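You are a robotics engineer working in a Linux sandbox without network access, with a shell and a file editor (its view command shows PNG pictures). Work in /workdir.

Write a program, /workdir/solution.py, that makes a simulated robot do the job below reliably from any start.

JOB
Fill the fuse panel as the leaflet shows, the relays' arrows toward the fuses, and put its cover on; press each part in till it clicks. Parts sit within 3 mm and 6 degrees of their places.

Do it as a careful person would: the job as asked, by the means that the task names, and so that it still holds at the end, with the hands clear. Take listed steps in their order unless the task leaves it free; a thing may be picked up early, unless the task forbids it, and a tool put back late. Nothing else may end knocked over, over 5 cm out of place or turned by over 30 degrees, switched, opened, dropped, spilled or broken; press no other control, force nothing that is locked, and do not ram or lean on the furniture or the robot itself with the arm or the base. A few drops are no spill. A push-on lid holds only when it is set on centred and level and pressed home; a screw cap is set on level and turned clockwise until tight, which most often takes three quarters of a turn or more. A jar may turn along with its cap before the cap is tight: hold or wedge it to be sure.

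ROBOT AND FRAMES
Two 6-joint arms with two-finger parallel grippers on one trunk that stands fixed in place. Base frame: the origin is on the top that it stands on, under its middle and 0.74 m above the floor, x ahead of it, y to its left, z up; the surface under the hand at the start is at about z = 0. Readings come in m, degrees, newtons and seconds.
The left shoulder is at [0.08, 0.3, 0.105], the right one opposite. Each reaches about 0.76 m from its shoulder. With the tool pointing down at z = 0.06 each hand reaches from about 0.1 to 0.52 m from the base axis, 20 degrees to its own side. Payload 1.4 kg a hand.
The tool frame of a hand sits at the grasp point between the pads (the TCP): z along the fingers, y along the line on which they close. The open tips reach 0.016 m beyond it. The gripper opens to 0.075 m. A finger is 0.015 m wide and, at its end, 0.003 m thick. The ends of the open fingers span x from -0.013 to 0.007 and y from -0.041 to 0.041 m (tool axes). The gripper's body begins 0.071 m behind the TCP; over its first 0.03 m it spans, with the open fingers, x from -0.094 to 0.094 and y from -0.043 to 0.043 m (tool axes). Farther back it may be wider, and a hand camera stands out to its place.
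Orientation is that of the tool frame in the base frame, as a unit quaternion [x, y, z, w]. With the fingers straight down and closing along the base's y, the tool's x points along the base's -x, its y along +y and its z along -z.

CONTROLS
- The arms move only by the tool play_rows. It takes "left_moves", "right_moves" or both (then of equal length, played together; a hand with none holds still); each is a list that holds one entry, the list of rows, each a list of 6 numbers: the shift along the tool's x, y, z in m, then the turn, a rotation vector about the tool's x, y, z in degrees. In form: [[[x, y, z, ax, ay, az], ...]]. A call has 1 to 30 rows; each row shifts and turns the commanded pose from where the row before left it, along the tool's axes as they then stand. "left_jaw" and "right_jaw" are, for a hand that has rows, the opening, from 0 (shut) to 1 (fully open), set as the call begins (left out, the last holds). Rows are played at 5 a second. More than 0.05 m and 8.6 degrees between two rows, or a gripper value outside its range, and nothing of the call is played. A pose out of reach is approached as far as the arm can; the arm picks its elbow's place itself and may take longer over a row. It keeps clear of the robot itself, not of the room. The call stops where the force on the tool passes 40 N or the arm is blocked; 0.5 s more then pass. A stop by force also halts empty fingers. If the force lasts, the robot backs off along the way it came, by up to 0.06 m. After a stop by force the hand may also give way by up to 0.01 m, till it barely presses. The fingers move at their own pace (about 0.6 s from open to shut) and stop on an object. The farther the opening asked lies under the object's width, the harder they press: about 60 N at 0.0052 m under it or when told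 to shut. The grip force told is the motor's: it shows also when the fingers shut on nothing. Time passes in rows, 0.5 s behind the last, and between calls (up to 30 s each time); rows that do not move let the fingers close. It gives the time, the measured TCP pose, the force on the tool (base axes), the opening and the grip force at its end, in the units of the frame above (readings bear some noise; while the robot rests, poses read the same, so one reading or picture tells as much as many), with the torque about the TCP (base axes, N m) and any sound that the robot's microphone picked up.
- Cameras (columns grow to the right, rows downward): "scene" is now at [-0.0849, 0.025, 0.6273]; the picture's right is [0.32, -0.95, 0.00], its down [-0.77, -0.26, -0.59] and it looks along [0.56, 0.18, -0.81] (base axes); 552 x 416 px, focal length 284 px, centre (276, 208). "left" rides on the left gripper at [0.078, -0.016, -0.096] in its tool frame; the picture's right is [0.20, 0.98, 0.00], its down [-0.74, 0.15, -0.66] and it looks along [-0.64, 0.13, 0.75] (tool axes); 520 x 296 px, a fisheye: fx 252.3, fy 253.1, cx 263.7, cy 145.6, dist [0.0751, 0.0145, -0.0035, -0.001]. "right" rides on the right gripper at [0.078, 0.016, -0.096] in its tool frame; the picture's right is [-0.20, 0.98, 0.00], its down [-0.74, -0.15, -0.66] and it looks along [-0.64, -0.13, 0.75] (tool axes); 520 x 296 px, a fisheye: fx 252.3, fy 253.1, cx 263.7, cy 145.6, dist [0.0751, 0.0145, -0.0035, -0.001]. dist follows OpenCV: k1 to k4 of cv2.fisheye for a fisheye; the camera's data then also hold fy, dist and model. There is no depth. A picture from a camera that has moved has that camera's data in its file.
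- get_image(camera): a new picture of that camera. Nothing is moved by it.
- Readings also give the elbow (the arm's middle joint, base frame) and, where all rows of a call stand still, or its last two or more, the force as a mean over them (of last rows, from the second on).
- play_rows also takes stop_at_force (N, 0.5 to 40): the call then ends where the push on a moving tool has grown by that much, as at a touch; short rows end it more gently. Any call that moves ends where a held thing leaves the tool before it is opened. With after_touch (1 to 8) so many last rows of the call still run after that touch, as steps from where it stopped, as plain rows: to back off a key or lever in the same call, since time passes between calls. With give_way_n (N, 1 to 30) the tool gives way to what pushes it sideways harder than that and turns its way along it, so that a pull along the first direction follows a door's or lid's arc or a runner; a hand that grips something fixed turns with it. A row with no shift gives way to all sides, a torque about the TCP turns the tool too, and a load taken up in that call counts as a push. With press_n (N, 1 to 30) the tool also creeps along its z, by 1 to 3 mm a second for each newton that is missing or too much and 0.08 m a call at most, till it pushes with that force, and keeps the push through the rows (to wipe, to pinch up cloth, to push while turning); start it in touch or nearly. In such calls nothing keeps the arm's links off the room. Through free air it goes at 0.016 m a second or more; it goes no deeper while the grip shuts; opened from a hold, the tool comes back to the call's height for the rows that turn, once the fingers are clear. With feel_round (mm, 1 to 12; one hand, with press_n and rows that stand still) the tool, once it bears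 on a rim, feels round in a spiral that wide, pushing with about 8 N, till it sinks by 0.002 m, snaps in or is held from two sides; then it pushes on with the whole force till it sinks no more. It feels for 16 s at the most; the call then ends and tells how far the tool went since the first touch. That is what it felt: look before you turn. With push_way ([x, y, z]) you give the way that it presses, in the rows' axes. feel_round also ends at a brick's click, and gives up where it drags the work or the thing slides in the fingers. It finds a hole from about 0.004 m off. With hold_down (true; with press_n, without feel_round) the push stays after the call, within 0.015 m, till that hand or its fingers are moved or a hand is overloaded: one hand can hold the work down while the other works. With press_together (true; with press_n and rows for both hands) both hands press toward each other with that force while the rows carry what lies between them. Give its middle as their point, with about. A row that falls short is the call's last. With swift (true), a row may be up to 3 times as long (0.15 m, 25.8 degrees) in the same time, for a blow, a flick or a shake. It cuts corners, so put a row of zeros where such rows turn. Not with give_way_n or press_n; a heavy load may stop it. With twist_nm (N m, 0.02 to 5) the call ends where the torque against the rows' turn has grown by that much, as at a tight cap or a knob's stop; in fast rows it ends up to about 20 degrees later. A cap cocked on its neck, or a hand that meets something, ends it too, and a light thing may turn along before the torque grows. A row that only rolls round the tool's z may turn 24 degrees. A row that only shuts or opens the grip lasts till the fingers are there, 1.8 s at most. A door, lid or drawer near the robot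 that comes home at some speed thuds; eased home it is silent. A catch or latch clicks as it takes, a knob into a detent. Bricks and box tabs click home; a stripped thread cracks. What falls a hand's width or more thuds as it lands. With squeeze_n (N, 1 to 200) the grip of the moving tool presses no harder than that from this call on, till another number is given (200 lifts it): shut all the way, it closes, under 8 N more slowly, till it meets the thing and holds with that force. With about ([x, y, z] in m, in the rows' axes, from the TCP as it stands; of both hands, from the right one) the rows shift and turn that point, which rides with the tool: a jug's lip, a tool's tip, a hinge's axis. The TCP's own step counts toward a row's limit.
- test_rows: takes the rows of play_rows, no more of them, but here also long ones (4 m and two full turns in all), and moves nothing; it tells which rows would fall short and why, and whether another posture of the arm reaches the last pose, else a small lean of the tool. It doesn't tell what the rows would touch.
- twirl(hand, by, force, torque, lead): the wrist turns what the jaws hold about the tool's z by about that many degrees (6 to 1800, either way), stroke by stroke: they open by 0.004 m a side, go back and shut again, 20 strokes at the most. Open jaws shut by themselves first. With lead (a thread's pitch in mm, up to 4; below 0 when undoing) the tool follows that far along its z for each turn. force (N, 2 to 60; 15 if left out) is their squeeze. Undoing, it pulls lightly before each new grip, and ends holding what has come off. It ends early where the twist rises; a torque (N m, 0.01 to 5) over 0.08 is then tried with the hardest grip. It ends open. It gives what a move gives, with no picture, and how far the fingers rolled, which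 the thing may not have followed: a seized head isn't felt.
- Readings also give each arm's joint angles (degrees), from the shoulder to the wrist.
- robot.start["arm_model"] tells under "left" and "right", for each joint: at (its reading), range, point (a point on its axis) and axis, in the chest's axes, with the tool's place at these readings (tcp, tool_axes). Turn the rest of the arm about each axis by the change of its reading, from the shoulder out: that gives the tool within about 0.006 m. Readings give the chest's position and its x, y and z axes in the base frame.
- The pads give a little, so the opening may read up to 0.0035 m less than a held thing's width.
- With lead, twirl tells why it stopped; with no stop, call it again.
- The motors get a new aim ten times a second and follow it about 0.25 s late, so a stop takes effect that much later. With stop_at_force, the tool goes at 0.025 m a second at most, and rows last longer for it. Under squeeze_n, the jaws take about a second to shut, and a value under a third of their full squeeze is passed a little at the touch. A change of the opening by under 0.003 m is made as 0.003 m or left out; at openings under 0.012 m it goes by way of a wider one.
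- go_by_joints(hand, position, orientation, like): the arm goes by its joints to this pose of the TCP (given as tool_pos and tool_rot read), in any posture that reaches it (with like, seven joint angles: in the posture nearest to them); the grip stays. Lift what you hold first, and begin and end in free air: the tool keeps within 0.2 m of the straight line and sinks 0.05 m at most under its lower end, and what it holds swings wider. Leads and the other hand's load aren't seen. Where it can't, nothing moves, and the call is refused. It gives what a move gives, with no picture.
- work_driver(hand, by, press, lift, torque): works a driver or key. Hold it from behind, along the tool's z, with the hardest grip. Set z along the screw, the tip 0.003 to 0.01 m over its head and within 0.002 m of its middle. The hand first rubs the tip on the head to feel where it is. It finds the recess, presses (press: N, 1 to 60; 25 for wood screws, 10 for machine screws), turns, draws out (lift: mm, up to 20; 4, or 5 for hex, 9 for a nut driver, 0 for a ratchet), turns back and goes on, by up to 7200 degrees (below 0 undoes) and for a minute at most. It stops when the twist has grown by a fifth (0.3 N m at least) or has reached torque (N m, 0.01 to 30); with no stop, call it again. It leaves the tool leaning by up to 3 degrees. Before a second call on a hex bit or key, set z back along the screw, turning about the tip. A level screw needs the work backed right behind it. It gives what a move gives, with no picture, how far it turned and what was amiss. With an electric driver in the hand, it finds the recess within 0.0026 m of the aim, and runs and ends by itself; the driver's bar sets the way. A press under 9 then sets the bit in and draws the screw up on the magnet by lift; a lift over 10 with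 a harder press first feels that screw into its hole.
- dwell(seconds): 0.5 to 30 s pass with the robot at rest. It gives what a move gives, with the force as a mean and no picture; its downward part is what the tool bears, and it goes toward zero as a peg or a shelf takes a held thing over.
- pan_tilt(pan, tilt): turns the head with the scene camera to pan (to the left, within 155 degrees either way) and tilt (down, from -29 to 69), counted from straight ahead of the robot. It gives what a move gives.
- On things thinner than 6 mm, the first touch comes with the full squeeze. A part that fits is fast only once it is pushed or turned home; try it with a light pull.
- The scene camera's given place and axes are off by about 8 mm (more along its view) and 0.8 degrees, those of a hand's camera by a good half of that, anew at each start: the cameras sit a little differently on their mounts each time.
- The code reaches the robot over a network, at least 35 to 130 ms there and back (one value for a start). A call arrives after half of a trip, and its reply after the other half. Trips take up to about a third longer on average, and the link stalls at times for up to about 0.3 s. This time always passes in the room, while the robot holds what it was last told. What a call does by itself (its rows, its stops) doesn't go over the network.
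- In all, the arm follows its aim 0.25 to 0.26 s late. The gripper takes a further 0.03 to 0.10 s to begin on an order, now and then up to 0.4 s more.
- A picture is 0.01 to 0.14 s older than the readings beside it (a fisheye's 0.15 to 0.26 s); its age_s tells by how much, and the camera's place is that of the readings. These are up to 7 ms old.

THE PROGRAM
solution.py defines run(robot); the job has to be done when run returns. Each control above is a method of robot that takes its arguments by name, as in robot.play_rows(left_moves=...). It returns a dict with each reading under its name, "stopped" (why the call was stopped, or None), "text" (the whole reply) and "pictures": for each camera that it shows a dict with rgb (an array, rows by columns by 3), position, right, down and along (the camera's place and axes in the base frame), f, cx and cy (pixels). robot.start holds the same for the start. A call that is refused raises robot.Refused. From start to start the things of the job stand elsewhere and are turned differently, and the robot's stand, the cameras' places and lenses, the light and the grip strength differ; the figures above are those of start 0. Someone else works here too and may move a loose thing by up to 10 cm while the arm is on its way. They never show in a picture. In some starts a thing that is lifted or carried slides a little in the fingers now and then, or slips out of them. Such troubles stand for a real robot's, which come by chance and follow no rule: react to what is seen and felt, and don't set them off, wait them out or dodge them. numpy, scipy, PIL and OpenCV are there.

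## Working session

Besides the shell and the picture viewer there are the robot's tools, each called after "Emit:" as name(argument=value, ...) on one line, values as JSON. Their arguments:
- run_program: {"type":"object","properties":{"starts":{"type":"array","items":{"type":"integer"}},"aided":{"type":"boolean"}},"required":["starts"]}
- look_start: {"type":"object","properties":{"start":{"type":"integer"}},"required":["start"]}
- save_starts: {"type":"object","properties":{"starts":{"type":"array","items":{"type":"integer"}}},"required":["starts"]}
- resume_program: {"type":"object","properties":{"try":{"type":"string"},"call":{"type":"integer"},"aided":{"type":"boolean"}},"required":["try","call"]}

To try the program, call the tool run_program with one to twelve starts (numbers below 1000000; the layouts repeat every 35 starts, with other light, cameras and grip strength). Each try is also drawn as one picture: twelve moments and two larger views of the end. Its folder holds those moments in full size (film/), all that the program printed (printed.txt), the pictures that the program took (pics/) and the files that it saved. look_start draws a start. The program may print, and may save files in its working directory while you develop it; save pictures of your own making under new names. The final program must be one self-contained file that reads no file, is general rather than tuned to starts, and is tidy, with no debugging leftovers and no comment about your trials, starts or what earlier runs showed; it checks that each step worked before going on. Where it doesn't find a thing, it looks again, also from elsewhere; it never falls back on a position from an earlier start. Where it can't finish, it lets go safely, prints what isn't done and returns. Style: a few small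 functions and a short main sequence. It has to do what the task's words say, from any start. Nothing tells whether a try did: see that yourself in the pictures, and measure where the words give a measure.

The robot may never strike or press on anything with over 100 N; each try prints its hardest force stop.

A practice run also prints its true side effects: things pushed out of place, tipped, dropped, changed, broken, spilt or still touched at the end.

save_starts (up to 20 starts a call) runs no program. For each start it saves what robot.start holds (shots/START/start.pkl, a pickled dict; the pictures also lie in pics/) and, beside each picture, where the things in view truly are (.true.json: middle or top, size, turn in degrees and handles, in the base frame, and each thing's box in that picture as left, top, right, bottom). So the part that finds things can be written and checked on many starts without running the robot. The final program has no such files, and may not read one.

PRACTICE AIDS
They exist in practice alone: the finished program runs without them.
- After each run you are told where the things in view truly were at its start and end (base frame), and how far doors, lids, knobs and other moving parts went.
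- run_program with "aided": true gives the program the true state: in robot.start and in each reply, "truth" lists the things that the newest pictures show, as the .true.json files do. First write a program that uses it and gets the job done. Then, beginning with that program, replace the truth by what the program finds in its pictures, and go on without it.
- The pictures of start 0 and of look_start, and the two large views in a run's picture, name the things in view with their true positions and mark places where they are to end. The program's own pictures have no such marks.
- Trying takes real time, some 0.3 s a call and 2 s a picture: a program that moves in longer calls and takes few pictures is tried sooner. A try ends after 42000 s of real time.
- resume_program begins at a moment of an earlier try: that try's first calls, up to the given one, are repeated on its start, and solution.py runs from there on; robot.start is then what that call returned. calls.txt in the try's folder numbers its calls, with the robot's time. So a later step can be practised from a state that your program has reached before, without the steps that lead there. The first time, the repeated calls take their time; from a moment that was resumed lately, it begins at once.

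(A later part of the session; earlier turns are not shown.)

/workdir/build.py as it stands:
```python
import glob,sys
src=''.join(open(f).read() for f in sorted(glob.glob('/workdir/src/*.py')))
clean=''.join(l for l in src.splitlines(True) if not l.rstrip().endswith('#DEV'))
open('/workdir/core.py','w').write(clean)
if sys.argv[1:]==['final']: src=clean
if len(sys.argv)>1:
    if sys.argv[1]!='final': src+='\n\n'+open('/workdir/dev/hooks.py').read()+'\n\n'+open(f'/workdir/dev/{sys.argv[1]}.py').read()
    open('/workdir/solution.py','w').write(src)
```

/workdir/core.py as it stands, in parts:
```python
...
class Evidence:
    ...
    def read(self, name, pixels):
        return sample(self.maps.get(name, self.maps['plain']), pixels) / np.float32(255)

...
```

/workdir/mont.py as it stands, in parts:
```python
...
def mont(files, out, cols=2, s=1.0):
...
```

```bash
cd /workdir && sed -n 140,269p src/40_arm.py | grep -v '#DEV'; grep -v '#DEV' src/85_cover.py
```

```text
        some = np.unique(np.linspace(0, len(path) - 1, 30 - len(onward)).round().astype(int))
        aims = np.r_[[self.sent], self.as_read(np.r_[path[some], onward], 0)]
        try:
            text = self.robot.test_rows(**{self.name + '_moves': [self.rows(aims).tolist()]})['text']
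        except self.robot.Refused as refusal:
            return f'refused: {refusal}'
        return text if 'fall short' in text else ''

    def send(self, aims, opening=None):
        """Play the rows that lead the motors' aim through these joint angles."""
        aims = np.array(aims)
        path = np.r_[[self.sent], aims + self.burden(aims)]
        while True:
            rows = self.rows(path)
            long = np.flatnonzero((norm(rows[:, :3]) > 0.049) | (norm(rows[:, 3:]) > 8.5))
            if not len(long):
                break
            path = np.insert(path, long + 1, (path[long] + path[long + 1]) / 2, axis=0)
        jaw = {} if opening is None else {self.name + '_jaw': float(np.clip(opening / FULL_OPENING, 0, 1))}
        for first in range(0, len(rows), 30):
            self.note(self.robot.play_rows(**{self.name + '_moves': [rows[first:first + 30].tolist()]}, **jaw))
            if self.reply['stopped'] or 'out of reach' in self.reply['text']:
                self.aim, self.sent, self.anchored = self.read, self.read, False
                if self.reply['stopped']:
                    raise Stopped(f'the {self.name} arm was stopped: {self.reply["stopped"]}')
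                raise OutOfReach(f'the {self.name} arm fell short')
        self.aim, self.sent = aims[-1], path[-1]

    def yielding(self, q, point, force):
        """How far the soft joints have to be aimed past a posture for a point of the tool to exert a force."""
        frames = self.chain(q)
        spot = place(frames[-1], [point])[..., 0, :]
        return np.stack([(np.cross(spot - frame[..., :3, 3], force) * (frame[..., :3, :3] @ axis)).sum(-1)
                         for frame, axis in zip(frames, JOINT_AXES)], -1) / STIFFNESS

    def burden(self, q):
        """How far the joints have to be aimed past a posture to bear the load."""
        if self.load and self.load.shape is COVER:
            return self.yielding(q, self.load.middle, COVER_WEIGHT * Z)
        return 0

    def follow(self, path, opening=None, extra=0):
        """Move through true joint angles, aiming past them by what friction holds back."""
        ways, way, last = [], np.sign(self.way), self.q
        for q in path:
            moves = np.abs(q - last) > 0.05 * DEG
            way, last = np.where(moves, np.sign(q - last), way), np.where(moves, q, last)
            ways.append(way)
        self.send(self.as_read(np.array(path), np.array(ways)) + FRICTION * ways + extra, opening)

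    def line(self, goal, step=12 * MM, start=None):
        """Joint angles along the straight way to a tool pose."""
        start = self.tool if start is None else start
        change = untwist(inv(start) @ goal)
        count = int(max(norm(change[:3]) / step, norm(change[3:]) / (step * 3))) + 1
        q, room = self.solve(start @ twist(np.outer(np.arange(1, count + 1) / count, change)))
        if room.min() < -2 * DEG:
            raise OutOfReach(f'the {self.name} arm cannot reach along its way')
        return q

    def move(self, goal, step=12 * MM):
        self.follow(self.line(goal, step))

    def settle(self, goal, tolerance=1 * MM):
        """Move to a tool pose, then nudge the joints that friction has left short of it."""
        self.move(goal)
        for _ in range(4):
            if norm(self.tool[:3, 3] - goal[:3, 3]) < tolerance:
                break
            error = self.solve(goal)[0] - self.q
            aim = np.where(np.sign(error) == np.sign(self.way), self.aim + 0.8 * error, self.read + 0.6 * error + np.sign(error) * FRICTION)
            aim = np.where(np.abs(error) < 0.15 * DEG, self.aim, aim)
            aim = self.read + np.clip(aim - self.read, -2.5 * FRICTION, 2.5 * FRICTION)
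            self.send([(aim + self.aim) / 2, aim, aim])

    def back_off(self, shift):
        """Draw back in a straight line, as far as the arm can."""
        if not self.anchored:
            self.anchor()
        for share in (1, 0.7, 0.4):
            with contextlib.suppress(OutOfReach):
                return self.move(pose(share * shift) @ self.tool, 8 * MM)

    def grip(self, opening):
        self.send([self.aim] * 4, opening)

    def lean(self, tools, point, forces):
        """Pass through tool poses while a point of the tool exerts these forces. Tells whether a click was heard."""
        q = self.solve(tools)[0] + np.zeros((len(forces), 1))
        self.heard = ''
        try:
            self.follow(q, extra=self.yielding(q, point, forces))
        except Stopped:
            # The jolt of a part that snaps home may stop the arm.
            if not self.clicked():
                raise
        return self.clicked()

    def clicked(self):
        sounds = re.findall(r'\b(snap|click|pop)', self.heard)
        return bool(sounds) and sounds[-1] != 'pop'


def glide(start, goal, pace=6 * DEG):
    """Joint angles along the straight way in joint space, slowing toward the end."""
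    count = int(np.abs(goal - start).max() / pace) + 1
    shares = np.r_[np.arange(1, count), count - 0.35, count] / count
    return start + np.outer(shares, goal - start)


def calibrate(arms, panel):
    """Fit the arms' flaws and the panel's place to all sightings of the panel."""
    corners = grid((-60, 40), (-70, 70), [0]) * MM

    def misses(trials):
        panels = pose(trials[:, :3], turn(Z, trials[:, 3]))[:, None]
        errors = [(trials[:, 2:3] - PANEL_TOP) / (0.3 * MM), (trials[:, :2] - panel[:2, 3]) / 0.05]
        for arm, flaws in zip(arms, np.split(trials[:, 4:], 2, axis=1)):
            home = arm.tool_with(flaws, arm.home, 0)[:, :3, 3] - arm.home_spot
            errors += [(flaws - FLAW_GUESS) / FLAW_SPREAD, home / (2.5 * MM)]
            if arm.sightings:
                read, way, seen = (np.array(column) for column in zip(*arm.sightings))
                expected = inv(arm.tool_with(flaws[:, None], read, way) @ arm.mount @ twist(flaws[:, None, 18:24])) @ panels
                errors.append((place(expected, corners) - place(seen, corners)).reshape(len(trials), -1) / (0.8 * MM))
        return np.concatenate(errors, 1)

    guess = np.r_[panel[:3, 3], heading(panel[:3, 0]), arms[0].flaws, arms[1].flaws]
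    best = fit(misses, guess, np.full(len(guess), 1e-6), 8)
    arms[0].flaws, arms[1].flaws = np.split(best[4:], 2)
    return pose(best[:3], turn(Z, best[3]))


# ---------------------------------------------------------------- the cover

LIP = 3 * MM


def seek_cover(room):
    """Look for the cover around the place where it was last known, and then all over the table."""
    spots = CELLS[::10, ::10][room.table[::10, ::10]] + 0.03 * Z
    furniture = room.furniture
    for centre, reach in ((room.loose[0].middle if room.loose else room.lost, 0.15), (room.panel[:3, 3], 0.6)):
        region, room.loose = Box(pose(centre * [1, 1, 0]), np.array([reach, reach, 0.06])), []
        near = spots[(region.distance(spots) < 0.03) & (gap_to(room.fixed(), spots[:, None]) > 0)]
        room.furniture = furniture + [region]
        sides = [(room.arms[int(centre[1] < 0)], near)] if reach < 0.2 else [(arm, near[near[:, 1] * arm.side > 0]) for arm in room.arms]
        try:
            views = [view for arm, some in sides for view in sweep(room, arm, some + 0.04 * Z)]
        finally:
            room.furniture = furniture
        cover = find_cover(room, [Evidence(view, room.fixed()) for view in views], region)
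        if cover:
            room.loose, room.lost = [cover], cover.middle
            return cover
    raise Trouble('the cover is not to be seen')


def handle_holds(room, arm):
    """Holds on the cover's handle. Those with which the arm can set it on the panel name the rim as their socket."""
    holds = []
    for axis, flip, lean in itertools.product((0, 1), (0, np.pi), range(-40, 41, 10)):
        frame, width = pose(18 * MM * Z) @ ACROSS[axis] @ spin(Y, lean * DEG) @ spin(Z, flip) @ pose(-TIP * Z), 2 * COVER.boxes[1].half[axis]
        hold = Hold(frame, width, min(width + 24 * MM, FULL_OPENING), (lean / 25) ** 2 + 1.5 * axis)
        if COVER.boxes[0].distance(place(frame, hand_points(hold.opening))).min() > 2 * MM:
            spare = way_in(room, arm, RIM, hold)[1]
            hold.socket = RIM if spare > 4 * DEG else None
            hold.cost += ramp(spare, 14 * DEG, 4 * DEG) if hold.socket else 5
            holds.append(hold)
    return holds


def plan_cover(room, cover):
    """Arms and holds for picking the cover, the best first."""
    plans = [plan for arm in room.arms for plan in rate_holds(room, cover, handle_holds(room, arm)) if plan[1] is arm]
    return [plan[1:] for plan in sorted(plans, key=lambda plan: plan[0])]


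def shift_cover(room, arm):
    """Set the held cover down on free table, where it can be taken with a hold that brings it onto the panel."""
    count, grip = 3000, inv(arm.load.frame)
    spots = room.random.uniform((0.1, -0.45, COVER.length + MM), (0.5, 0.45, COVER.length + MM), (count, 3))
    frames = pose(spots, turn(Z, room.random.uniform(-np.pi, np.pi, count))) @ HEAD_UP
    frames = frames[arm.solve(frames @ grip)[1] > 8 * DEG]
    frames = frames[gap_to(room.boxes(), place(frames, COVER.hull)) > 22 * MM]
    costs = np.min([hold.cost + 3 * ramp(one.solve(frames @ hold.frame)[1], 15 * DEG, 0) + 9 * (one.solve(frames @ hold.frame)[1] < 4 * DEG)
                    for one in room.arms for hold in handle_holds(room, one)], 0)
    for frame in frames[np.argsort(costs)[:8]]:
        if arrive(room, arm, frame @ grip, hover=pose(APPROACH * Z) @ frame @ grip):
            return set_down(room, arm, frame @ grip)
    raise Trouble('there is no free place to set the cover down')


def catch_lip(room, arm, seat, corner):
    """Dip a corner of the cover just outside the panel's lip, draw it against the lip and level the cover.
    Gives the tool pose for the seat, and whether the cover has clicked already."""
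    grip, foot = inv(arm.load.frame), pose(COVER.length * Z)
    # At each stage: the shift toward the corner and downward (mm), the dip (degrees), the pull and the push (N).
    stages = [[6, -14, 3, 0, 0], [6, -5, 3, 0, 0], [6, -1, 3, 0, 3], [-2, -1, 1.5, 5, 2], [-2, 0, -0.5, 4, 3], [0, 0, 0, 0, 6]]
    shift, depth, dip, pull, push = (np.interp(np.arange(30), (0, 3, 7, 18, 24, 28), column) for column in np.transpose(stages))
    steps = np.c_[(np.outer(shift, corner) + np.outer(depth, Z)) * MM, np.outer(dip, np.cross(unit(corner), Z)) * DEG]
    tools, offset = seat @ foot @ twist(steps) @ inv(foot) @ grip, np.eye(4)
    for height in (12 * MM, 0):
        arm.settle(offset @ pose(height * Z) @ tools[0])
        offset = seen_offset(room, arm, room.look(arm))
    forces = (np.outer(push, Z) - np.outer(pull, corner)) @ seat[:3, :3].T
    return offset @ seat @ grip, arm.lean(offset @ tools, (arm.load.frame @ foot)[:3, 3], forces)


def close(room, arm):
    """Set the held cover over the panel's lip and press it till it clicks; tell whether it did."""
    hold = Hold(inv(arm.load.frame), arm.opening, arm.opening)
    seat, spare = way_in(room, arm, RIM, hold)
    if spare < 0 or not arrive(room, arm, seat @ hold.frame, hover=pose(55 * MM * Z) @ seat @ hold.frame):
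        return False
    for corner in np.array([[1, 1, 0], [-1, -1, 0], [1, -1, 0], [-1, 1, 0]] * 2):
        check_load(arm)
        home, clicked = catch_lip(room, arm, seat, corner)
        if press(arm, home, place(arm.load.frame, [COVER.length * Z])[0], (12,) if clicked else (12, 18, 23, 28)) or clicked:
            room.seated[RIM] = Thing('cover', seat)
            release(arm, 14 * MM)
            arm.back_off(APPROACH * unit(Z - arm.tool[:3, 2]))
            return True
        # The cover rests level on the lip, which tells how it sits in the fingers.
        view = room.look(arm)
        level = seen_offset(room, arm, view) @ pose(LIP * Z) @ seat
        resting = Thing('cover', level @ twist(untwist(inv(level) @ arm.tool @ arm.load.frame) * [1, 1, 0, 0, 0, 1]))
        frame = refine([Evidence(view)], resting, resting.frame, (1.5, 1.5, 0, 0, 0, 0.6))[0]
        arm.load.frame = inv(arm.tool) @ frame
        arm.back_off(0.02 * Z)
    arm.back_off(APPROACH * Z)
    return False


def cover_up(room, row):
    """One try at putting the cover on. It may end with the cover set down where it is easier to take."""
    cover = seek_cover(room)
    arm = pick(room, cover, plan_cover(room, cover))
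    sight_load(room, arm)
    if not close(room, arm):
        shift_cover(room, arm)
```

```bash
cd /workdir && cat > lint.py <<'E'
import ast,re,collections
src=open('/workdir/core.py').read(); tree=ast.parse(src)
words=collections.Counter(re.findall(r'\w+',src))
for n in ast.walk(tree):
    if isinstance(n,(ast.FunctionDef,ast.ClassDef)):
        uses=sum(1 for m in ast.walk(tree) if isinstance(m,ast.Name) and m.id==n.name or isinstance(m,ast.Attribute) and m.attr==n.name)
        if not uses and not n.name.startswith('__') and n.name!='run': print('unused def',n.name)
    if isinstance(n,ast.FunctionDef):
        st={m.id for m in ast.walk(n) if isinstance(m,ast.Name) and isinstance(m.ctx,ast.Store)}|{a.arg for a in n.args.args}
        ld={m.id for m in ast.walk(n) if isinstance(m,ast.Name) and isinstance(m.ctx,ast.Load)}
        if st-ld-{'_','self'}: print(n.name,st-ld-{'_','self'})
ld={m.id for m in ast.walk(tree) if isinstance(m,ast.Name) and isinstance(m.ctx,ast.Load)}
for n in tree.body:
    if isinstance(n,ast.Assign):
        for m in ast.walk(n):
            if isinstance(m,ast.Name) and isinstance(m.ctx,ast.Store) and m.id not in ld: print('unused const',m.id)
import builtins
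st={m.id for m in ast.walk(tree) if isinstance(m,ast.Name) and isinstance(m.ctx,ast.Store)}|{m.arg for m in ast.walk(tree) if isinstance(m,ast.arg)}|{n.name for n in ast.walk(tree) if isinstance(n,(ast.FunctionDef,ast.ClassDef,ast.ExceptHandler))}
print('undefined',ld-st-set(dir(builtins)))
ats={m.attr for m in ast.walk(tree) if isinstance(m,ast.Attribute) and isinstance(m.ctx,ast.Store)}-{m.attr for m in ast.walk(tree) if isinstance(m,ast.Attribute) and isinstance(m.ctx,ast.Load)}
print('attrs',ats); print('long lines',sum(len(l)>140 for l in src.splitlines()),max(map(len,src.splitlines())))
E
python3 lint.py
```

```text
cover_up {'row'}
unused const _
unused const _
undefined {'Rotation', 'np', 'contextlib', 'dataclass', 're', 'cv2', 'itertools'}
attrs set()
long lines 8 174
```

Emit:
run_program(starts=[102,105])

```text
start 102: the program ran to its end; ended at 2922 s after 1751 calls; force stops 0; side effects: none; picture: runs/052_start102/film.png
truly, at the start (base frame, m): fifty amp fuse middle [0.477, 0.175, 0.005], turned 152.0 degrees; thirty amp fuse middle [0.141, 0.018, 0.005], turned -44.0 degrees; twenty amp fuse middle [0.357, 0.143, 0.005], turned 61.0 degrees; sixty amp fuse middle [0.312, 0.477, 0.005], turned -67.0 degrees; forty amp fuse middle [0.261, 0.148, 0.005], turned -22.0 degrees; thirty amp fuse middle [0.432, 0.283, 0.005], turned -144.0 degrees; twenty amp fuse middle [0.487, 0.014, 0.005], turned 61.0 degrees; sixty amp fuse middle [0.394, 0.427, 0.005], turned 87.0 degrees; fifty amp fuse middle [0.153, 0.199, 0.005], turned -103.0 degrees; twenty amp fuse middle [0.417, 0.183, 0.005], turned 79.0 degrees; forty amp fuse middle [0.178, 0.094, 0.005], turned -151.0 degrees; thirty amp fuse middle [0.212, 0.39, 0.005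], turned -179.0 degrees; grey relay middle [0.167, -0.16, 0.014], turned -106.0 degrees; white relay middle [0.441, -0.053, 0.014], turned 149.0 degrees; grey relay middle [0.335, -0.15, 0.014], turned 3.0 degrees; white relay middle [0.223, -0.098, 0.014], turned 81.0 degrees
truly, at the end (base frame, m): fifty amp fuse middle [0.279, 0.015, 0.039], turned 90.0 degrees; thirty amp fuse middle [0.331, -0.075, 0.039], turned 90.0 degrees; twenty amp fuse middle [0.331, 0.015, 0.039], turned 90.0 degrees; sixty amp fuse middle [0.331, -0.015, 0.039], turned 90.0 degrees; forty amp fuse middle [0.279, -0.045, 0.038], turned 90.0 degrees; thirty amp fuse middle [0.279, -0.075, 0.038], turned 90.0 degrees; twenty amp fuse middle [0.279, 0.075, 0.039], turned 90.0 degrees; sixty amp fuse middle [0.279, 0.045, 0.038], turned 90.0 degrees; fifty amp fuse middle [0.331, 0.075, 0.039], turned 90.0 degrees; twenty amp fuse middle [0.279, -0.015, 0.038], turned 90.0 degrees; forty amp fuse middle [0.331, -0.045, 0.039], turned 90.0 degrees; thirty amp fuse middle [0.331, 0.045, 0.039], turned 90.0 degrees; grey relay middle [0.383, -0.042, 0.041], turned -90.0 degrees; white relay middle [0.383, 0.042, 0.042], turned -90.0 degrees; grey relay middle [0.383, 0.0, 0.042], turned -90.0 degrees; grey relay middle [0.383, 0.084, 0.042], turned -90.0 degrees

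start 105: the program ran to its end; ended at 3424 s after 1996 calls; force stops 1, the hardest at 43 N; side effects: none; picture: runs/052_start105/film.png
truly, at the start (base frame, m): fifty amp fuse middle [0.217, 0.349, 0.005], turned 175.0 degrees; thirty amp fuse middle [0.268, 0.346, 0.005], turned -58.0 degrees; twenty amp fuse middle [0.194, 0.212, 0.005], turned -99.0 degrees; sixty amp fuse middle [0.43, 0.64, 0.005], turned 133.0 degrees; forty amp fuse middle [0.245, 0.654, 0.005], turned 28.0 degrees; thirty amp fuse middle [0.175, 0.409, 0.005], turned 122.0 degrees; twenty amp fuse middle [0.442, 0.117, 0.005], turned -100.0 degrees; sixty amp fuse middle [0.452, 0.383, 0.005], turned -52.0 degrees; fifty amp fuse middle [0.467, 0.503, 0.005], turned -77.0 degrees; twenty amp fuse middle [0.116, 0.158, 0.005], turned 129.0 degrees; forty amp fuse middle [0.437, 0.57, 0.005], turned 137.0 degrees; thirty amp fuse middle [0.197, 0.551, 0.005], turned -142.0 degrees; grey relay middle [0.311, -0.251, 0.014], turned 2.0 degrees; white relay middle [0.115, 0.023, 0.014], turned -19.0 degrees; grey relay middle [0.149, -0.188, 0.014], turned -74.0 degrees; grey relay middle [0.118, -0.072, 0.014], turned -173.0 degrees
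truly, at the end (base frame, m): fifty amp fuse middle [0.331, 0.275, 0.038], turned 90.0 degrees; thirty amp fuse middle [0.279, 0.125, 0.039], turned 90.0 degrees; twenty amp fuse middle [0.279, 0.275, 0.039], turned 90.0 degrees; sixty amp fuse middle [0.279, 0.245, 0.039], turned 90.0 degrees; forty amp fuse middle [0.279, 0.155, 0.039], turned 90.0 degrees; thirty amp fuse middle [0.331, 0.245, 0.039], turned 90.0 degrees; twenty amp fuse middle [0.279, 0.185, 0.039], turned 90.0 degrees; sixty amp fuse middle [0.331, 0.185, 0.039], turned 90.0 degrees; fifty amp fuse middle [0.279, 0.215, 0.039], turned 90.0 degrees; twenty amp fuse middle [0.331, 0.215, 0.038], turned 90.0 degrees; forty amp fuse middle [0.331, 0.155, 0.039], turned 90.0 degrees; thirty amp fuse middle [0.331, 0.125, 0.039], turned 90.0 degrees; grey relay middle [0.383, 0.284, 0.042], turned -90.0 degrees; white relay middle [0.383, 0.116, 0.042], turned -90.0 degrees; grey relay middle [0.383, 0.2, 0.041], turned -91.0 degrees; grey relay middle [0.383, 0.159, 0.042], turned -90.0 degrees
```

```bash
cd /workdir; for s in 102 105; do echo "== $s"; cat runs/052_start$s/printed.txt | head; ls runs/052_start$s/film; tail -8 runs/052_start$s/calls.txt | cut -c1-160; done
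```

```text
== 102
00_0s.png
01_53s.png
02_119s.png
03_247s.png
04_425s.png
05_662s.png
06_921s.png
07_1146s.png
08_1416s.png
09_1942s.png
10_2399s.png
11_2922s.png
1744 2910.0 s play_rows
1745 2912.2 s play_rows
1746 2913.0 s go_by_joints
1747 2914.4 s play_rows
1748 2916.0 s play_rows
1749 2916.9 s go_by_joints
1750 2917.0 s test_rows
1751 2922.3 s play_rows
== 105
00_0s.png
01_72s.png
02_174s.png
03_274s.png
04_568s.png
05_875s.png
06_1199s.png
07_1647s.png
08_2250s.png
09_2628s.png
10_3067s.png
11_3424s.png
1989 3410.1 s play_rows
1990 3412.3 s play_rows
1991 3413.1 s go_by_joints
1992 3414.4 s play_rows
1993 3416.0 s play_rows
1994 3416.9 s go_by_joints
1995 3417.0 s test_rows
1996 3423.5 s play_rows
```

View /workdir/runs/052_start102/film.png

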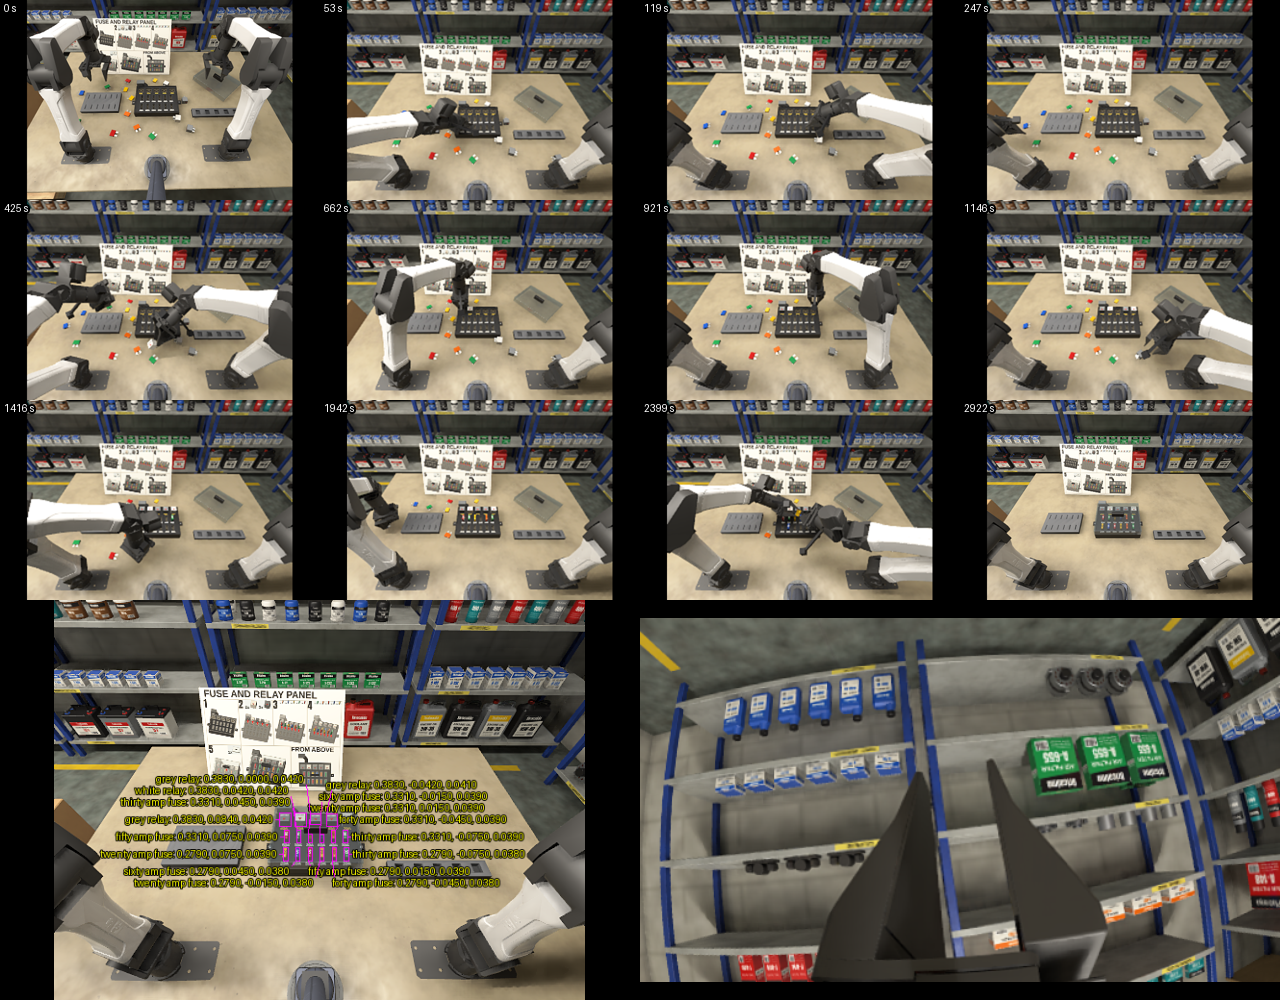

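```bash
cd /workdir && python3 - <<'E'
import glob,collections
c=collections.defaultdict(list)
for d in sorted(glob.glob('runs/0*_start*')):
    n=int(d[5:8]); s=int(d.split('start')[1])
    if n>=41 and glob.glob(d+'/calls.txt'): c[s%35].append(n)
print({k:c[k] for k in range(35)})
E
cat mont.py; python3 -c "
from PIL import Image; print(Image.open('runs/052_start102/film/11_2922s.png').size)"; ls runs/052_start102/pics | sort -n | tail -24 | grep png | tr '\n' ' '; df -h /workdir | tail -1
```

```text
{0: [42, 52], 1: [41, 47], 2: [41, 45], 3: [], 4: [47], 5: [47], 6: [41], 7: [41, 44], 8: [47], 9: [], 10: [47], 11: [47], 12: [], 13: [48], 14: [48], 15: [48], 16: [48], 17: [41], 18: [48], 19: [48], 20: [41, 45, 46], 21: [48], 22: [48], 23: [48], 24: [49], 25: [49], 26: [49], 27: [41, 47], 28: [49], 29: [49], 30: [49], 31: [41, 47], 32: [49, 51, 52], 33: [49], 34: [49]}
import sys, cv2, numpy as np
def mont(files, out, cols=2, s=1.0):
    ims=[cv2.imread(f) if isinstance(f,str) else f for f in files]
    ims=[cv2.resize(i,None,fx=s,fy=s,interpolation=cv2.INTER_CUBIC) for i in ims]
    h=max(i.shape[0] for i in ims); w=max(i.shape[1] for i in ims)
    rows=(len(ims)+cols-1)//cols
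    M=np.zeros((rows*h,cols*w,3),np.uint8)
    for k,i in enumerate(ims):
        M[k//cols*h:k//cols*h+i.shape[0],k%cols*w:k%cols*w+i.shape[1]]=i
    cv2.imwrite(out,M)
if __name__=='__main__':
    mont(sys.argv[4:],sys.argv[1],int(sys.argv[2]),float(sys.argv[3]))
(640, 400)
1742_right.png 1747_right.png 1760_right.png 1764_right.png 1768_right.png 1772_right.png 1776_right.png 1780_right.png 1787_right.png 1796_right.png 1806_right.png 1812_right.png /dev/vda        252G  7.1G   75G   9% /
```

```bash
cd /workdir && cat > fin.py <<'E'
# per start: the end of the film around the panel, and the last hand pictures that show the panel
import sys,glob,cv2,json,numpy as np,os
from mont import mont
run=sys.argv[1]; tiles=[]
ds=sorted(glob.glob(f'runs/{run}_start*'),key=lambda d:int(d.split('start')[1]))
if len(sys.argv)>2: ds=[d for d in ds if d.split('start')[1] in sys.argv[2:]]
for d in ds:
    im=cv2.imread(sorted(glob.glob(d+'/film/*.png'))[-1])[170:330,150:470]
    im=cv2.resize(im,(592,296),interpolation=cv2.INTER_CUBIC); cv2.putText(im,d.split('start')[1],(5,25),0,0.8,(0,0,255),2)
    fs=sorted(glob.glob(d+'/pics/*.png'),key=lambda f:int(f.split('/')[-1].split('_')[0]))
    tiles.append(np.hstack([im,cv2.imread(fs[-1])]))
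    print(d,repr(open(d+'/printed.txt').read()[:200]))
if os.path.exists('v/a.png'): os.remove('v/a.png')
mont(tiles,'v/a.png',1 if len(tiles)<4 else 2,1 if len(tiles)<4 else 0.75)
E
python3 fin.py 052
```

```text
runs/052_start102 ''
runs/052_start105 ''
```

View /workdir/v/a.png

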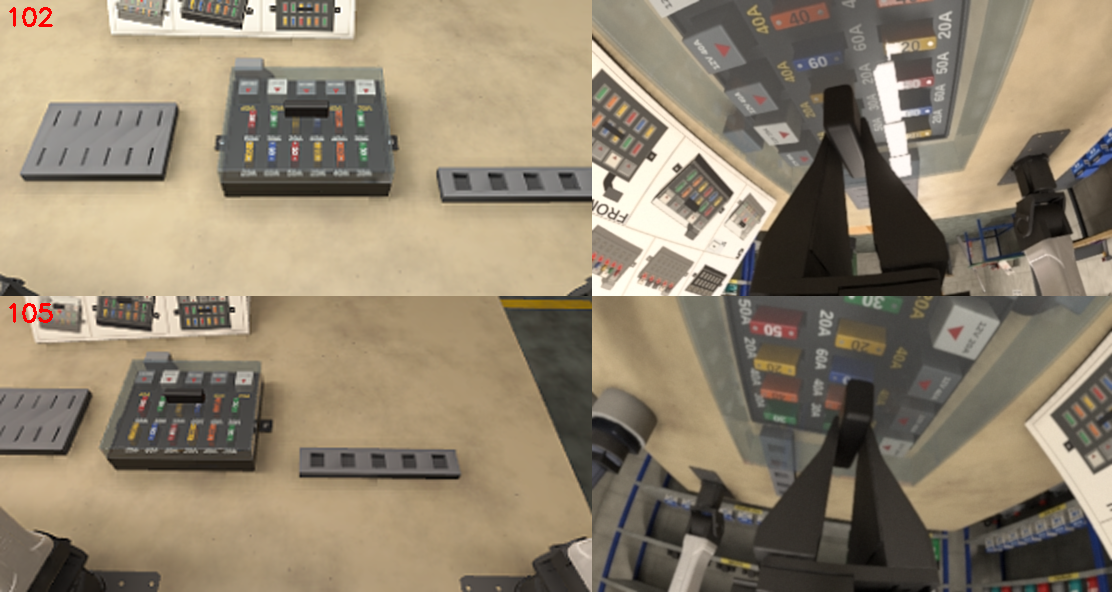

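```bash
cd /workdir && echo '{"n":18,"tries":14,"cover":1}' > dev/cfg.json && python3 build.py d1 && cat sm.py
```

```text
import sys,glob,re
for d in sorted(glob.glob(f'/workdir/runs/{sys.argv[1]}*'),key=lambda d:int(d.split('start')[1])):
    L=open(d+'/log.txt').read().splitlines(); c=lambda p:sum(bool(re.search(p,l)) for l in L)
    print('##',d.split('/')[-1],L[-1][:60],'| picks',c(' pre '),'laid',c(' laid '),'rubs',c(' rub '),'stuck',c(' stuck '),'noway',c('no way in'),'lean',c('LEAN'),'cover tries',c(' caught '))
    out=[]
    for l in L:
        if re.search('TROUBLE|GAVE UP|TEXT(?!.*heard: snap$)',l): out.append(re.sub(r' \d+\.\d+$','',l.replace('TROUBLE ','').replace('TEXT play_rows ','').replace('the ',''))[:int(sys.argv[2]) if sys.argv[2:] else 70])
    if out: print('   ','; '.join(out[:14]),'...' if len(out)>14 else '')
    p=open(d+'/printed.txt').read().strip()
    if p: print('    PRINTED',p[-400:])
```

Emit:
run_program(starts=[108,114,117,111,112,122,107,125])

```text
start 108: the program ran to its end; ended at 5241 s after 3173 calls; force stops 0; side effects: none; picture: runs/053_start108/film.png
truly, at the start (base frame, m): fifty amp fuse middle [0.477, 0.153, 0.005], turned 30.0 degrees; thirty amp fuse middle [0.545, 0.377, 0.005], turned -72.0 degrees; twenty amp fuse middle [0.427, 0.284, 0.005], turned -90.0 degrees; sixty amp fuse middle [0.47, 0.373, 0.005], turned 84.0 degrees; forty amp fuse middle [0.234, 0.184, 0.005], turned -134.0 degrees; thirty amp fuse middle [0.367, 0.133, 0.005], turned -170.0 degrees; sixty amp fuse middle [0.184, -0.088, 0.005], turned -21.0 degrees; fifty amp fuse middle [0.391, 0.455, 0.005], turned 164.0 degrees; twenty amp fuse middle [0.455, 0.21, 0.005], turned 88.0 degrees; forty amp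 fuse middle [0.202, 0.021, 0.005], turned -86.0 degrees; thirty amp fuse middle [0.115, 0.018, 0.005], turned -164.0 degrees; grey relay middle [0.159, -0.207, 0.014], turned -145.0 degrees; white relay middle [0.117, -0.045, 0.014], turned 45.0 degrees; grey relay middle [0.395, -0.384, 0.014], turned -80.0 degrees; grey relay middle [0.439, -0.142, 0.014], turned 155.0 degrees; white relay middle [0.299, -0.462, 0.014], turned -13.0 degrees
truly, at the end (base frame, m): fifty amp fuse middle [0.331, 0.075, 0.039], turned 90.0 degrees; thirty amp fuse middle [0.399, 0.161, 0.005], turned 141.0 degrees; twenty amp fuse middle [0.427, 0.284, 0.005], turned -90.0 degrees; sixty amp fuse middle [0.47, 0.373, 0.005], turned 84.0 degrees; forty amp fuse middle [0.234, 0.184, 0.005], turned -134.0 degrees; thirty amp fuse middle [0.367, 0.133, 0.005], turned -170.0 degrees; twenty amp fuse middle [0.183, 0.41, 0.005], turned 25.0 degrees; sixty amp fuse middle [0.331, -0.015, 0.039], turned 90.0 degrees; fifty amp fuse middle [0.364, -0.224, 0.005], turned -55.0 degrees; twenty amp fuse middle [0.331, 0.015, 0.039], turned 90.0 degrees; forty amp fuse middle [0.331, -0.045, 0.039], turned 90.0 degrees; thirty amp fuse middle [0.331, -0.075, 0.038], turned 90.0 degrees; grey relay middle [0.383, -0.042, 0.041], turned -90.0 degrees; white relay middle [0.383, -0.084, 0.042], turned -90.0 degrees; grey relay middle [0.383, -0.001, 0.042], turned -90.0 degrees; grey relay middle [0.384, 0.084, 0.042], turned -90.0 degrees

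start 114: the program ran to its end; ended at 3179 s after 1792 calls; force stops 1, the hardest at 44 N; side effects: none; picture: runs/053_start114/film.png
truly, at the start (base frame, m): fifty amp fuse middle [0.49, -0.004, 0.005], turned -113.0 degrees; thirty amp fuse middle [0.426, 0.028, 0.005], turned 26.0 degrees; twenty amp fuse middle [0.47, 0.236, 0.005], turned 149.0 degrees; sixty amp fuse middle [0.211, -0.156, 0.005], turned -67.0 degrees; forty amp fuse middle [0.357, 0.276, 0.005], turned 130.0 degrees; thirty amp fuse middle [0.135, 0.154, 0.005], turned 76.0 degrees; twenty amp fuse middle [0.467, -0.064, 0.005], turned 69.0 degrees; sixty amp fuse middle [0.199, -0.066, 0.005], turned -168.0 degrees; fifty amp fuse middle [0.463, 0.143, 0.005], turned 97.0 degrees; twenty amp fuse middle [0.452, 0.089, 0.005], turned -163.0 degrees; forty amp fuse middle [0.474, -0.186, 0.005], turned -18.0 degrees; thirty amp fuse middle [0.406, -0.057, 0.005], turned 119.0 degrees; grey relay middle [0.078, -0.562, 0.014], turned 141.0 degrees; white relay middle [0.486, -0.293, 0.014], turned 168.0 degrees; grey relay middle [0.049, -0.467, 0.014], turned 61.0 degrees; grey relay middle [0.2, -0.254, 0.014], turned -29.0 degrees
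truly, at the end (base frame, m): fifty amp fuse middle [0.279, -0.185, 0.039], turned 90.0 degrees; thirty amp fuse middle [0.279, -0.275, 0.039], turned 90.0 degrees; twenty amp fuse middle [0.279, -0.215, 0.039], turned 90.0 degrees; sixty amp fuse middle [0.279, -0.155, 0.038], turned 90.0 degrees; forty amp fuse middle [0.331, -0.245, 0.038], turned 90.0 degrees; thirty amp fuse middle [0.331, -0.155, 0.039], turned 90.0 degrees; twenty amp fuse middle [0.331, -0.185, 0.039], turned 90.0 degrees; sixty amp fuse middle [0.331, -0.215, 0.039], turned 90.0 degrees; fifty amp fuse middle [0.331, -0.125, 0.039], turned 90.0 degrees; twenty amp fuse middle [0.279, -0.125, 0.039], turned 90.0 degrees; forty amp fuse middle [0.279, -0.245, 0.039], turned 90.0 degrees; thirty amp fuse middle [0.331, -0.275, 0.039], turned 90.0 degrees; grey relay middle [0.383, -0.242, 0.042], turned -90.0 degrees; white relay middle [0.383, -0.284, 0.042], turned -89.0 degrees; grey relay middle [0.383, -0.2, 0.042], turned -90.0 degrees; grey relay middle [0.383, -0.116, 0.042], turned -90.0 degrees

start 117: the program ran to its end; ended at 3567 s after 2018 calls; force stops 4, the hardest at 48 N; side effects: none; picture: runs/053_start117/film.png
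truly, at the start (base frame, m): fifty amp fuse middle [0.477, 0.343, 0.005], turned -4.0 degrees; thirty amp fuse middle [0.39, 0.342, 0.005], turned 9.0 degrees; twenty amp fuse middle [0.177, 0.53, 0.005], turned 100.0 degrees; sixty amp fuse middle [0.45, 0.626, 0.005], turned -35.0 degrees; forty amp fuse middle [0.134, 0.621, 0.005], turned 127.0 degrees; thirty amp fuse middle [0.461, 0.152, 0.005], turned -158.0 degrees; twenty amp fuse middle [0.325, 0.367, 0.005], turned 41.0 degrees; sixty amp fuse middle [0.222, 0.119, 0.005], turned -179.0 degrees; fifty amp fuse middle [0.441, 0.335, 0.005], turned -88.0 degrees; twenty amp fuse middle [0.223, 0.315, 0.005], turned 45.0 degrees; forty amp fuse middle [0.475, 0.441, 0.005], turned -16.0 degrees; thirty amp fuse middle [0.42, 0.429, 0.005], turned -109.0 degrees; grey relay middle [0.177, 0.055, 0.014], turned -111.0 degrees; white relay middle [0.178, 0.188, 0.014], turned -9.0 degrees; grey relay middle [0.312, 0.063, 0.018], turned -117.0 degrees; grey relay middle [0.113, -0.119, 0.014], turned -103.0 degrees
truly, at the end (base frame, m): fifty amp fuse middle [0.331, 0.275, 0.039], turned 90.0 degrees; thirty amp fuse middle [0.331, 0.125, 0.039], turned 90.0 degrees; twenty amp fuse middle [0.279, 0.185, 0.039], turned 90.0 degrees; sixty amp fuse middle [0.279, 0.245, 0.039], turned 90.0 degrees; forty amp fuse middle [0.279, 0.155, 0.039], turned 90.0 degrees; thirty amp fuse middle [0.331, 0.245, 0.039], turned 90.0 degrees; twenty amp fuse middle [0.279, 0.275, 0.038], turned 90.0 degrees; sixty amp fuse middle [0.331, 0.185, 0.039], turned 90.0 degrees; fifty amp fuse middle [0.279, 0.215, 0.038], turned 90.0 degrees; twenty amp fuse middle [0.331, 0.215, 0.039], turned 90.0 degrees; forty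 amp fuse middle [0.331, 0.155, 0.039], turned 90.0 degrees; thirty amp fuse middle [0.279, 0.125, 0.039], turned 90.0 degrees; grey relay middle [0.383, 0.2, 0.042], turned -90.0 degrees; white relay middle [0.383, 0.117, 0.042], turned -90.0 degrees; grey relay middle [0.383, 0.284, 0.042], turned -90.0 degrees; grey relay middle [0.383, 0.158, 0.042], turned -90.0 degrees

start 111: the program ran to its end; ended at 3141 s after 1808 calls; force stops 0; side effects: none; picture: runs/053_start111/film.png
truly, at the start (base frame, m): fifty amp fuse middle [0.177, -0.158, 0.005], turned 154.0 degrees; thirty amp fuse middle [0.403, -0.061, 0.005], turned -158.0 degrees; twenty amp fuse middle [0.288, -0.045, 0.005], turned -27.0 degrees; sixty amp fuse middle [0.467, -0.032, 0.005], turned -88.0 degrees; forty amp fuse middle [0.236, 0.253, 0.005], turned 27.0 degrees; thirty amp fuse middle [0.088, -0.098, 0.005], turned 173.0 degrees; twenty amp fuse middle [0.451, 0.03, 0.005], turned -135.0 degrees; sixty amp fuse middle [0.136, 0.177, 0.005], turned 139.0 degrees; fifty amp fuse middle [0.107, 0.033, 0.005], turned 77.0 degrees; twenty amp fuse middle [0.162, -0.095, 0.005], turned 88.0 degrees; forty amp fuse middle [0.468, 0.122, 0.005], turned 95.0 degrees; thirty amp fuse middle [0.452, 0.252, 0.005], turned 90.0 degrees; grey relay middle [0.095, -0.479, 0.014], turned 176.0 degrees; white relay middle [0.217, -0.285, 0.014], turned -120.0 degrees; grey relay middle [0.255, -0.506, 0.025], turned -119.0 degrees; grey relay middle [0.36, -0.653, 0.014], turned 48.0 degrees
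truly, at the end (base frame, m): fifty amp fuse middle [0.279, -0.185, 0.039], turned 90.0 degrees; thirty amp fuse middle [0.331, -0.155, 0.038], turned 90.0 degrees; twenty amp fuse middle [0.279, -0.125, 0.039], turned 90.0 degrees; sixty amp fuse middle [0.331, -0.215, 0.038], turned 90.0 degrees; forty amp fuse middle [0.331, -0.245, 0.039], turned 90.0 degrees; thirty amp fuse middle [0.331, -0.275, 0.038], turned 90.0 degrees; twenty amp fuse middle [0.279, -0.215, 0.039], turned 90.0 degrees; sixty amp fuse middle [0.279, -0.155, 0.039], turned 90.0 degrees; fifty amp fuse middle [0.331, -0.125, 0.038], turned 90.0 degrees; twenty amp fuse middle [0.331, -0.185, 0.038], turned 90.0 degrees; forty amp fuse middle [0.279, -0.245, 0.039], turned 90.0 degrees; thirty amp fuse middle [0.279, -0.275, 0.038], turned 90.0 degrees; grey relay middle [0.383, -0.116, 0.041], turned -90.0 degrees; white relay middle [0.383, -0.158, 0.042], turned -90.0 degrees; grey relay middle [0.383, -0.242, 0.042], turned -89.0 degrees; grey relay middle [0.383, -0.2, 0.041], turned -90.0 degrees

start 112: the program ran to its end; ended at 3068 s after 1794 calls; force stops 0; side effects: none; picture: runs/053_start112/film.png
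truly, at the start (base frame, m): fifty amp fuse middle [0.476, 0.209, 0.005], turned 26.0 degrees; thirty amp fuse middle [0.378, 0.236, 0.005], turned -54.0 degrees; twenty amp fuse middle [0.076, -0.135, 0.005], turned -114.0 degrees; sixty amp fuse middle [0.413, -0.054, 0.005], turned 6.0 degrees; forty amp fuse middle [0.187, 0.102, 0.005], turned -26.0 degrees; thirty amp fuse middle [0.223, 0.176, 0.005], turned -12.0 degrees; twenty amp fuse middle [0.211, -0.126, 0.005], turned -94.0 degrees; sixty amp fuse middle [0.215, -0.034, 0.005], turned 85.0 degrees; fifty amp fuse middle [0.425, -0.112, 0.021], turned -27.0 degrees; twenty amp fuse middle [0.131, -0.047, 0.005], turned -62.0 degrees; forty amp fuse middle [0.463, -0.01, 0.005], turned -88.0 degrees; thirty amp fuse middle [0.317, 0.279, 0.005], turned 9.0 degrees; grey relay middle [0.152, -0.173, 0.014], turned 73.0 degrees; grey relay middle [0.218, -0.315, 0.014], turned -3.0 degrees; grey relay middle [0.18, -0.49, 0.014], turned -177.0 degrees; white relay middle [0.08, -0.616, 0.014], turned 73.0 degrees
truly, at the end (base frame, m): fifty amp fuse middle [0.331, -0.125, 0.039], turned 90.0 degrees; thirty amp fuse middle [0.279, -0.275, 0.039], turned 90.0 degrees; twenty amp fuse middle [0.279, -0.125, 0.039], turned 90.0 degrees; sixty amp fuse middle [0.331, -0.215, 0.038], turned 90.0 degrees; forty amp fuse middle [0.331, -0.245, 0.038], turned 90.0 degrees; thirty amp fuse middle [0.331, -0.275, 0.038], turned 90.0 degrees; twenty amp fuse middle [0.331, -0.185, 0.039], turned 90.0 degrees; sixty amp fuse middle [0.279, -0.155, 0.039], turned 90.0 degrees; fifty amp fuse middle [0.279, -0.185, 0.039], turned -90.0 degrees; twenty amp fuse middle [0.279, -0.215, 0.038], turned 90.0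 degrees; forty amp fuse middle [0.279, -0.245, 0.038], turned 90.0 degrees; thirty amp fuse middle [0.331, -0.155, 0.039], turned 90.0 degrees; grey relay middle [0.383, -0.116, 0.042], turned -90.0 degrees; white relay middle [0.383, -0.158, 0.042], turned -90.0 degrees; grey relay middle [0.383, -0.242, 0.042], turned -90.0 degrees; grey relay middle [0.383, -0.2, 0.042], turned -90.0 degrees

start 122: the program ran to its end; ended at 3259 s after 1918 calls; force stops 0; side effects: none; picture: runs/053_start122/film.png
truly, at the start (base frame, m): fifty amp fuse middle [0.422, 0.518, 0.005], turned -138.0 degrees; thirty amp fuse middle [0.435, 0.433, 0.005], turned 31.0 degrees; twenty amp fuse middle [0.145, 0.45, 0.005], turned 69.0 degrees; sixty amp fuse middle [0.426, 0.303, 0.009], turned 0.0 degrees; forty amp fuse middle [0.209, 0.606, 0.005], turned 89.0 degrees; thirty amp fuse middle [0.489, 0.214, 0.005], turned -69.0 degrees; twenty amp fuse middle [0.16, 0.227, 0.005], turned -123.0 degrees; sixty amp fuse middle [0.499, 0.372, 0.005], turned -34.0 degrees; fifty amp fuse middle [0.474, 0.594, 0.005], turned 88.0 degrees; twenty amp fuse middle [0.201, 0.347, 0.005], turned 126.0 degrees; forty amp fuse middle [0.164, 0.485, 0.005], turned 73.0 degrees; thirty amp fuse middle [0.404, 0.632, 0.005], turned -174.0 degrees; grey relay middle [0.422, -0.243, 0.014], turned -154.0 degrees; white relay middle [0.308, -0.238, 0.014], turned 153.0 degrees; grey relay middle [0.13, -0.065, 0.014], turned -2.0 degrees; grey relay middle [0.242, -0.296, 0.014], turned -95.0 degrees
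truly, at the end (base frame, m): fifty amp fuse middle [0.331, 0.275, 0.038], turned 90.0 degrees; thirty amp fuse middle [0.331, 0.125, 0.038], turned 90.0 degrees; twenty amp fuse middle [0.279, 0.185, 0.039], turned 90.0 degrees; sixty amp fuse middle [0.331, 0.185, 0.039], turned -90.0 degrees; forty amp fuse middle [0.279, 0.155, 0.039], turned 90.0 degrees; thirty amp fuse middle [0.331, 0.245, 0.038], turned 90.0 degrees; twenty amp fuse middle [0.279, 0.275, 0.039], turned 90.0 degrees; sixty amp fuse middle [0.279, 0.245, 0.038], turned 90.0 degrees; fifty amp fuse middle [0.279, 0.215, 0.038], turned 90.0 degrees; twenty amp fuse middle [0.331, 0.215, 0.039], turned 90.0 degrees; forty amp fuse middle [0.331, 0.155, 0.039], turned 90.0 degrees; thirty amp fuse middle [0.279, 0.125, 0.039], turned -90.0 degrees; grey relay middle [0.383, 0.157, 0.042], turned -90.0 degrees; white relay middle [0.383, 0.116, 0.042], turned -90.0 degrees; grey relay middle [0.383, 0.284, 0.042], turned -90.0 degrees; grey relay middle [0.383, 0.2, 0.042], turned -90.0 degrees

start 107: the program ran to its end; ended at 3277 s after 1803 calls; force stops 1, the hardest at 40 N; side effects: none; picture: runs/053_start107/film.png
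truly, at the start (base frame, m): fifty amp fuse middle [0.138, -0.041, 0.005], turned 37.0 degrees; thirty amp fuse middle [0.486, 0.147, 0.005], turned 102.0 degrees; twenty amp fuse middle [0.155, -0.257, 0.005], turned 45.0 degrees; sixty amp fuse middle [0.341, 0.263, 0.005], turned -152.0 degrees; forty amp fuse middle [0.452, -0.025, 0.005], turned -86.0 degrees; thirty amp fuse middle [0.129, 0.038, 0.005], turned 80.0 degrees; twenty amp fuse middle [0.221, 0.056, 0.005], turned 169.0 degrees; sixty amp fuse middle [0.136, -0.121, 0.005], turned 121.0 degrees; fifty amp fuse middle [0.149, 0.109, 0.005], turned -27.0 degrees; twenty amp fuse middle [0.4, -0.064, 0.005], turned -112.0 degrees; forty amp fuse middle [0.452, -0.183, 0.005], turned -159.0 degrees; thirty amp fuse middle [0.213, -0.018, 0.005], turned -33.0 degrees; grey relay middle [0.469, -0.271, 0.014], turned -33.0 degrees; white relay middle [0.052, -0.443, 0.014], turned 39.0 degrees; grey relay middle [0.194, -0.364, 0.014], turned 117.0 degrees; grey relay middle [0.368, -0.338, 0.014], turned 47.0 degrees
truly, at the end (base frame, m): fifty amp fuse middle [0.279, -0.185, 0.038], turned 90.0 degrees; thirty amp fuse middle [0.279, -0.275, 0.039], turned 90.0 degrees; twenty amp fuse middle [0.279, -0.215, 0.038], turned 90.0 degrees; sixty amp fuse middle [0.279, -0.155, 0.039], turned 90.0 degrees; forty amp fuse middle [0.279, -0.245, 0.039], turned 90.0 degrees; thirty amp fuse middle [0.331, -0.275, 0.039], turned 90.0 degrees; twenty amp fuse middle [0.331, -0.185, 0.039], turned 90.0 degrees; sixty amp fuse middle [0.331, -0.215, 0.039], turned 90.0 degrees; fifty amp fuse middle [0.331, -0.125, 0.039], turned 90.0 degrees; twenty amp fuse middle [0.279, -0.125, 0.038], turned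 90.0 degrees; forty amp fuse middle [0.331, -0.245, 0.039], turned 90.0 degrees; thirty amp fuse middle [0.331, -0.155, 0.038], turned 90.0 degrees; grey relay middle [0.383, -0.2, 0.041], turned -90.0 degrees; white relay middle [0.383, -0.158, 0.042], turned -90.0 degrees; grey relay middle [0.383, -0.242, 0.042], turned -90.0 degrees; grey relay middle [0.383, -0.116, 0.042], turned -90.0 degrees

start 125: the program ran to its end; ended at 3370 s after 1988 calls; force stops 2, the hardest at 40 N; side effects: none; picture: runs/053_start125/film.png
truly, at the start (base frame, m): fifty amp fuse middle [0.488, 0.375, 0.005], turned -77.0 degrees; thirty amp fuse middle [0.303, 0.372, 0.025], turned -90.0 degrees; twenty amp fuse middle [0.36, 0.231, 0.005], turned -151.0 degrees; sixty amp fuse middle [0.195, 0.425, 0.005], turned -152.0 degrees; thirty amp fuse middle [0.453, 0.306, 0.005], turned -109.0 degrees; twenty amp fuse middle [0.127, 0.203, 0.005], turned -114.0 degrees; sixty amp fuse middle [0.421, 0.369, 0.005], turned 179.0 degrees; fifty amp fuse middle [0.426, 0.201, 0.015], turned -140.0 degrees; twenty amp fuse middle [0.139, 0.111, 0.005], turned -100.0 degrees; forty amp fuse middle [0.205, 0.235, 0.005], turned 71.0 degrees; thirty amp fuse middle [0.479, 0.237, 0.005], turned -140.0 degrees; grey relay middle [0.341, -0.361, 0.014], turned -40.0 degrees; white relay middle [0.487, 0.098, 0.014], turned 105.0 degrees; grey relay middle [0.054, -0.1, 0.014], turned 158.0 degrees; grey relay middle [0.08, 0.031, 0.014], turned -167.0 degrees; white relay middle [0.25, -0.383, 0.014], turned 43.0 degrees
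truly, at the end (base frame, m): fifty amp fuse middle [0.331, 0.175, 0.038], turned 90.0 degrees; thirty amp fuse middle [0.331, 0.145, 0.039], turned -90.0 degrees; twenty amp fuse middle [0.279, 0.175, 0.039], turned 90.0 degrees; sixty amp fuse middle [0.279, 0.145, 0.038], turned 90.0 degrees; forty amp fuse middle [0.279, 0.055, 0.038], turned 90.0 degrees; thirty amp fuse middle [0.279, 0.025, 0.039], turned 90.0 degrees; twenty amp fuse middle [0.279, 0.085, 0.038], turned 90.0 degrees; sixty amp fuse middle [0.331, 0.085, 0.039], turned 90.0 degrees; fifty amp fuse middle [0.279, 0.115, 0.039], turned 90.0 degrees; twenty amp fuse middle [0.331, 0.115, 0.039], turned 90.0 degrees; forty amp fuse middle [0.331, 0.055, 0.039], turned 90.0 degrees; thirty amp fuse middle [0.331, 0.025, 0.038], turned 90.0 degrees; grey relay middle [0.383, 0.058, 0.042], turned -90.0 degrees; white relay middle [0.383, 0.016, 0.042], turned -90.0 degrees; grey relay middle [0.383, 0.1, 0.042], turned -90.0 degrees; grey relay middle [0.383, 0.184, 0.042], turned -90.0 degrees
```

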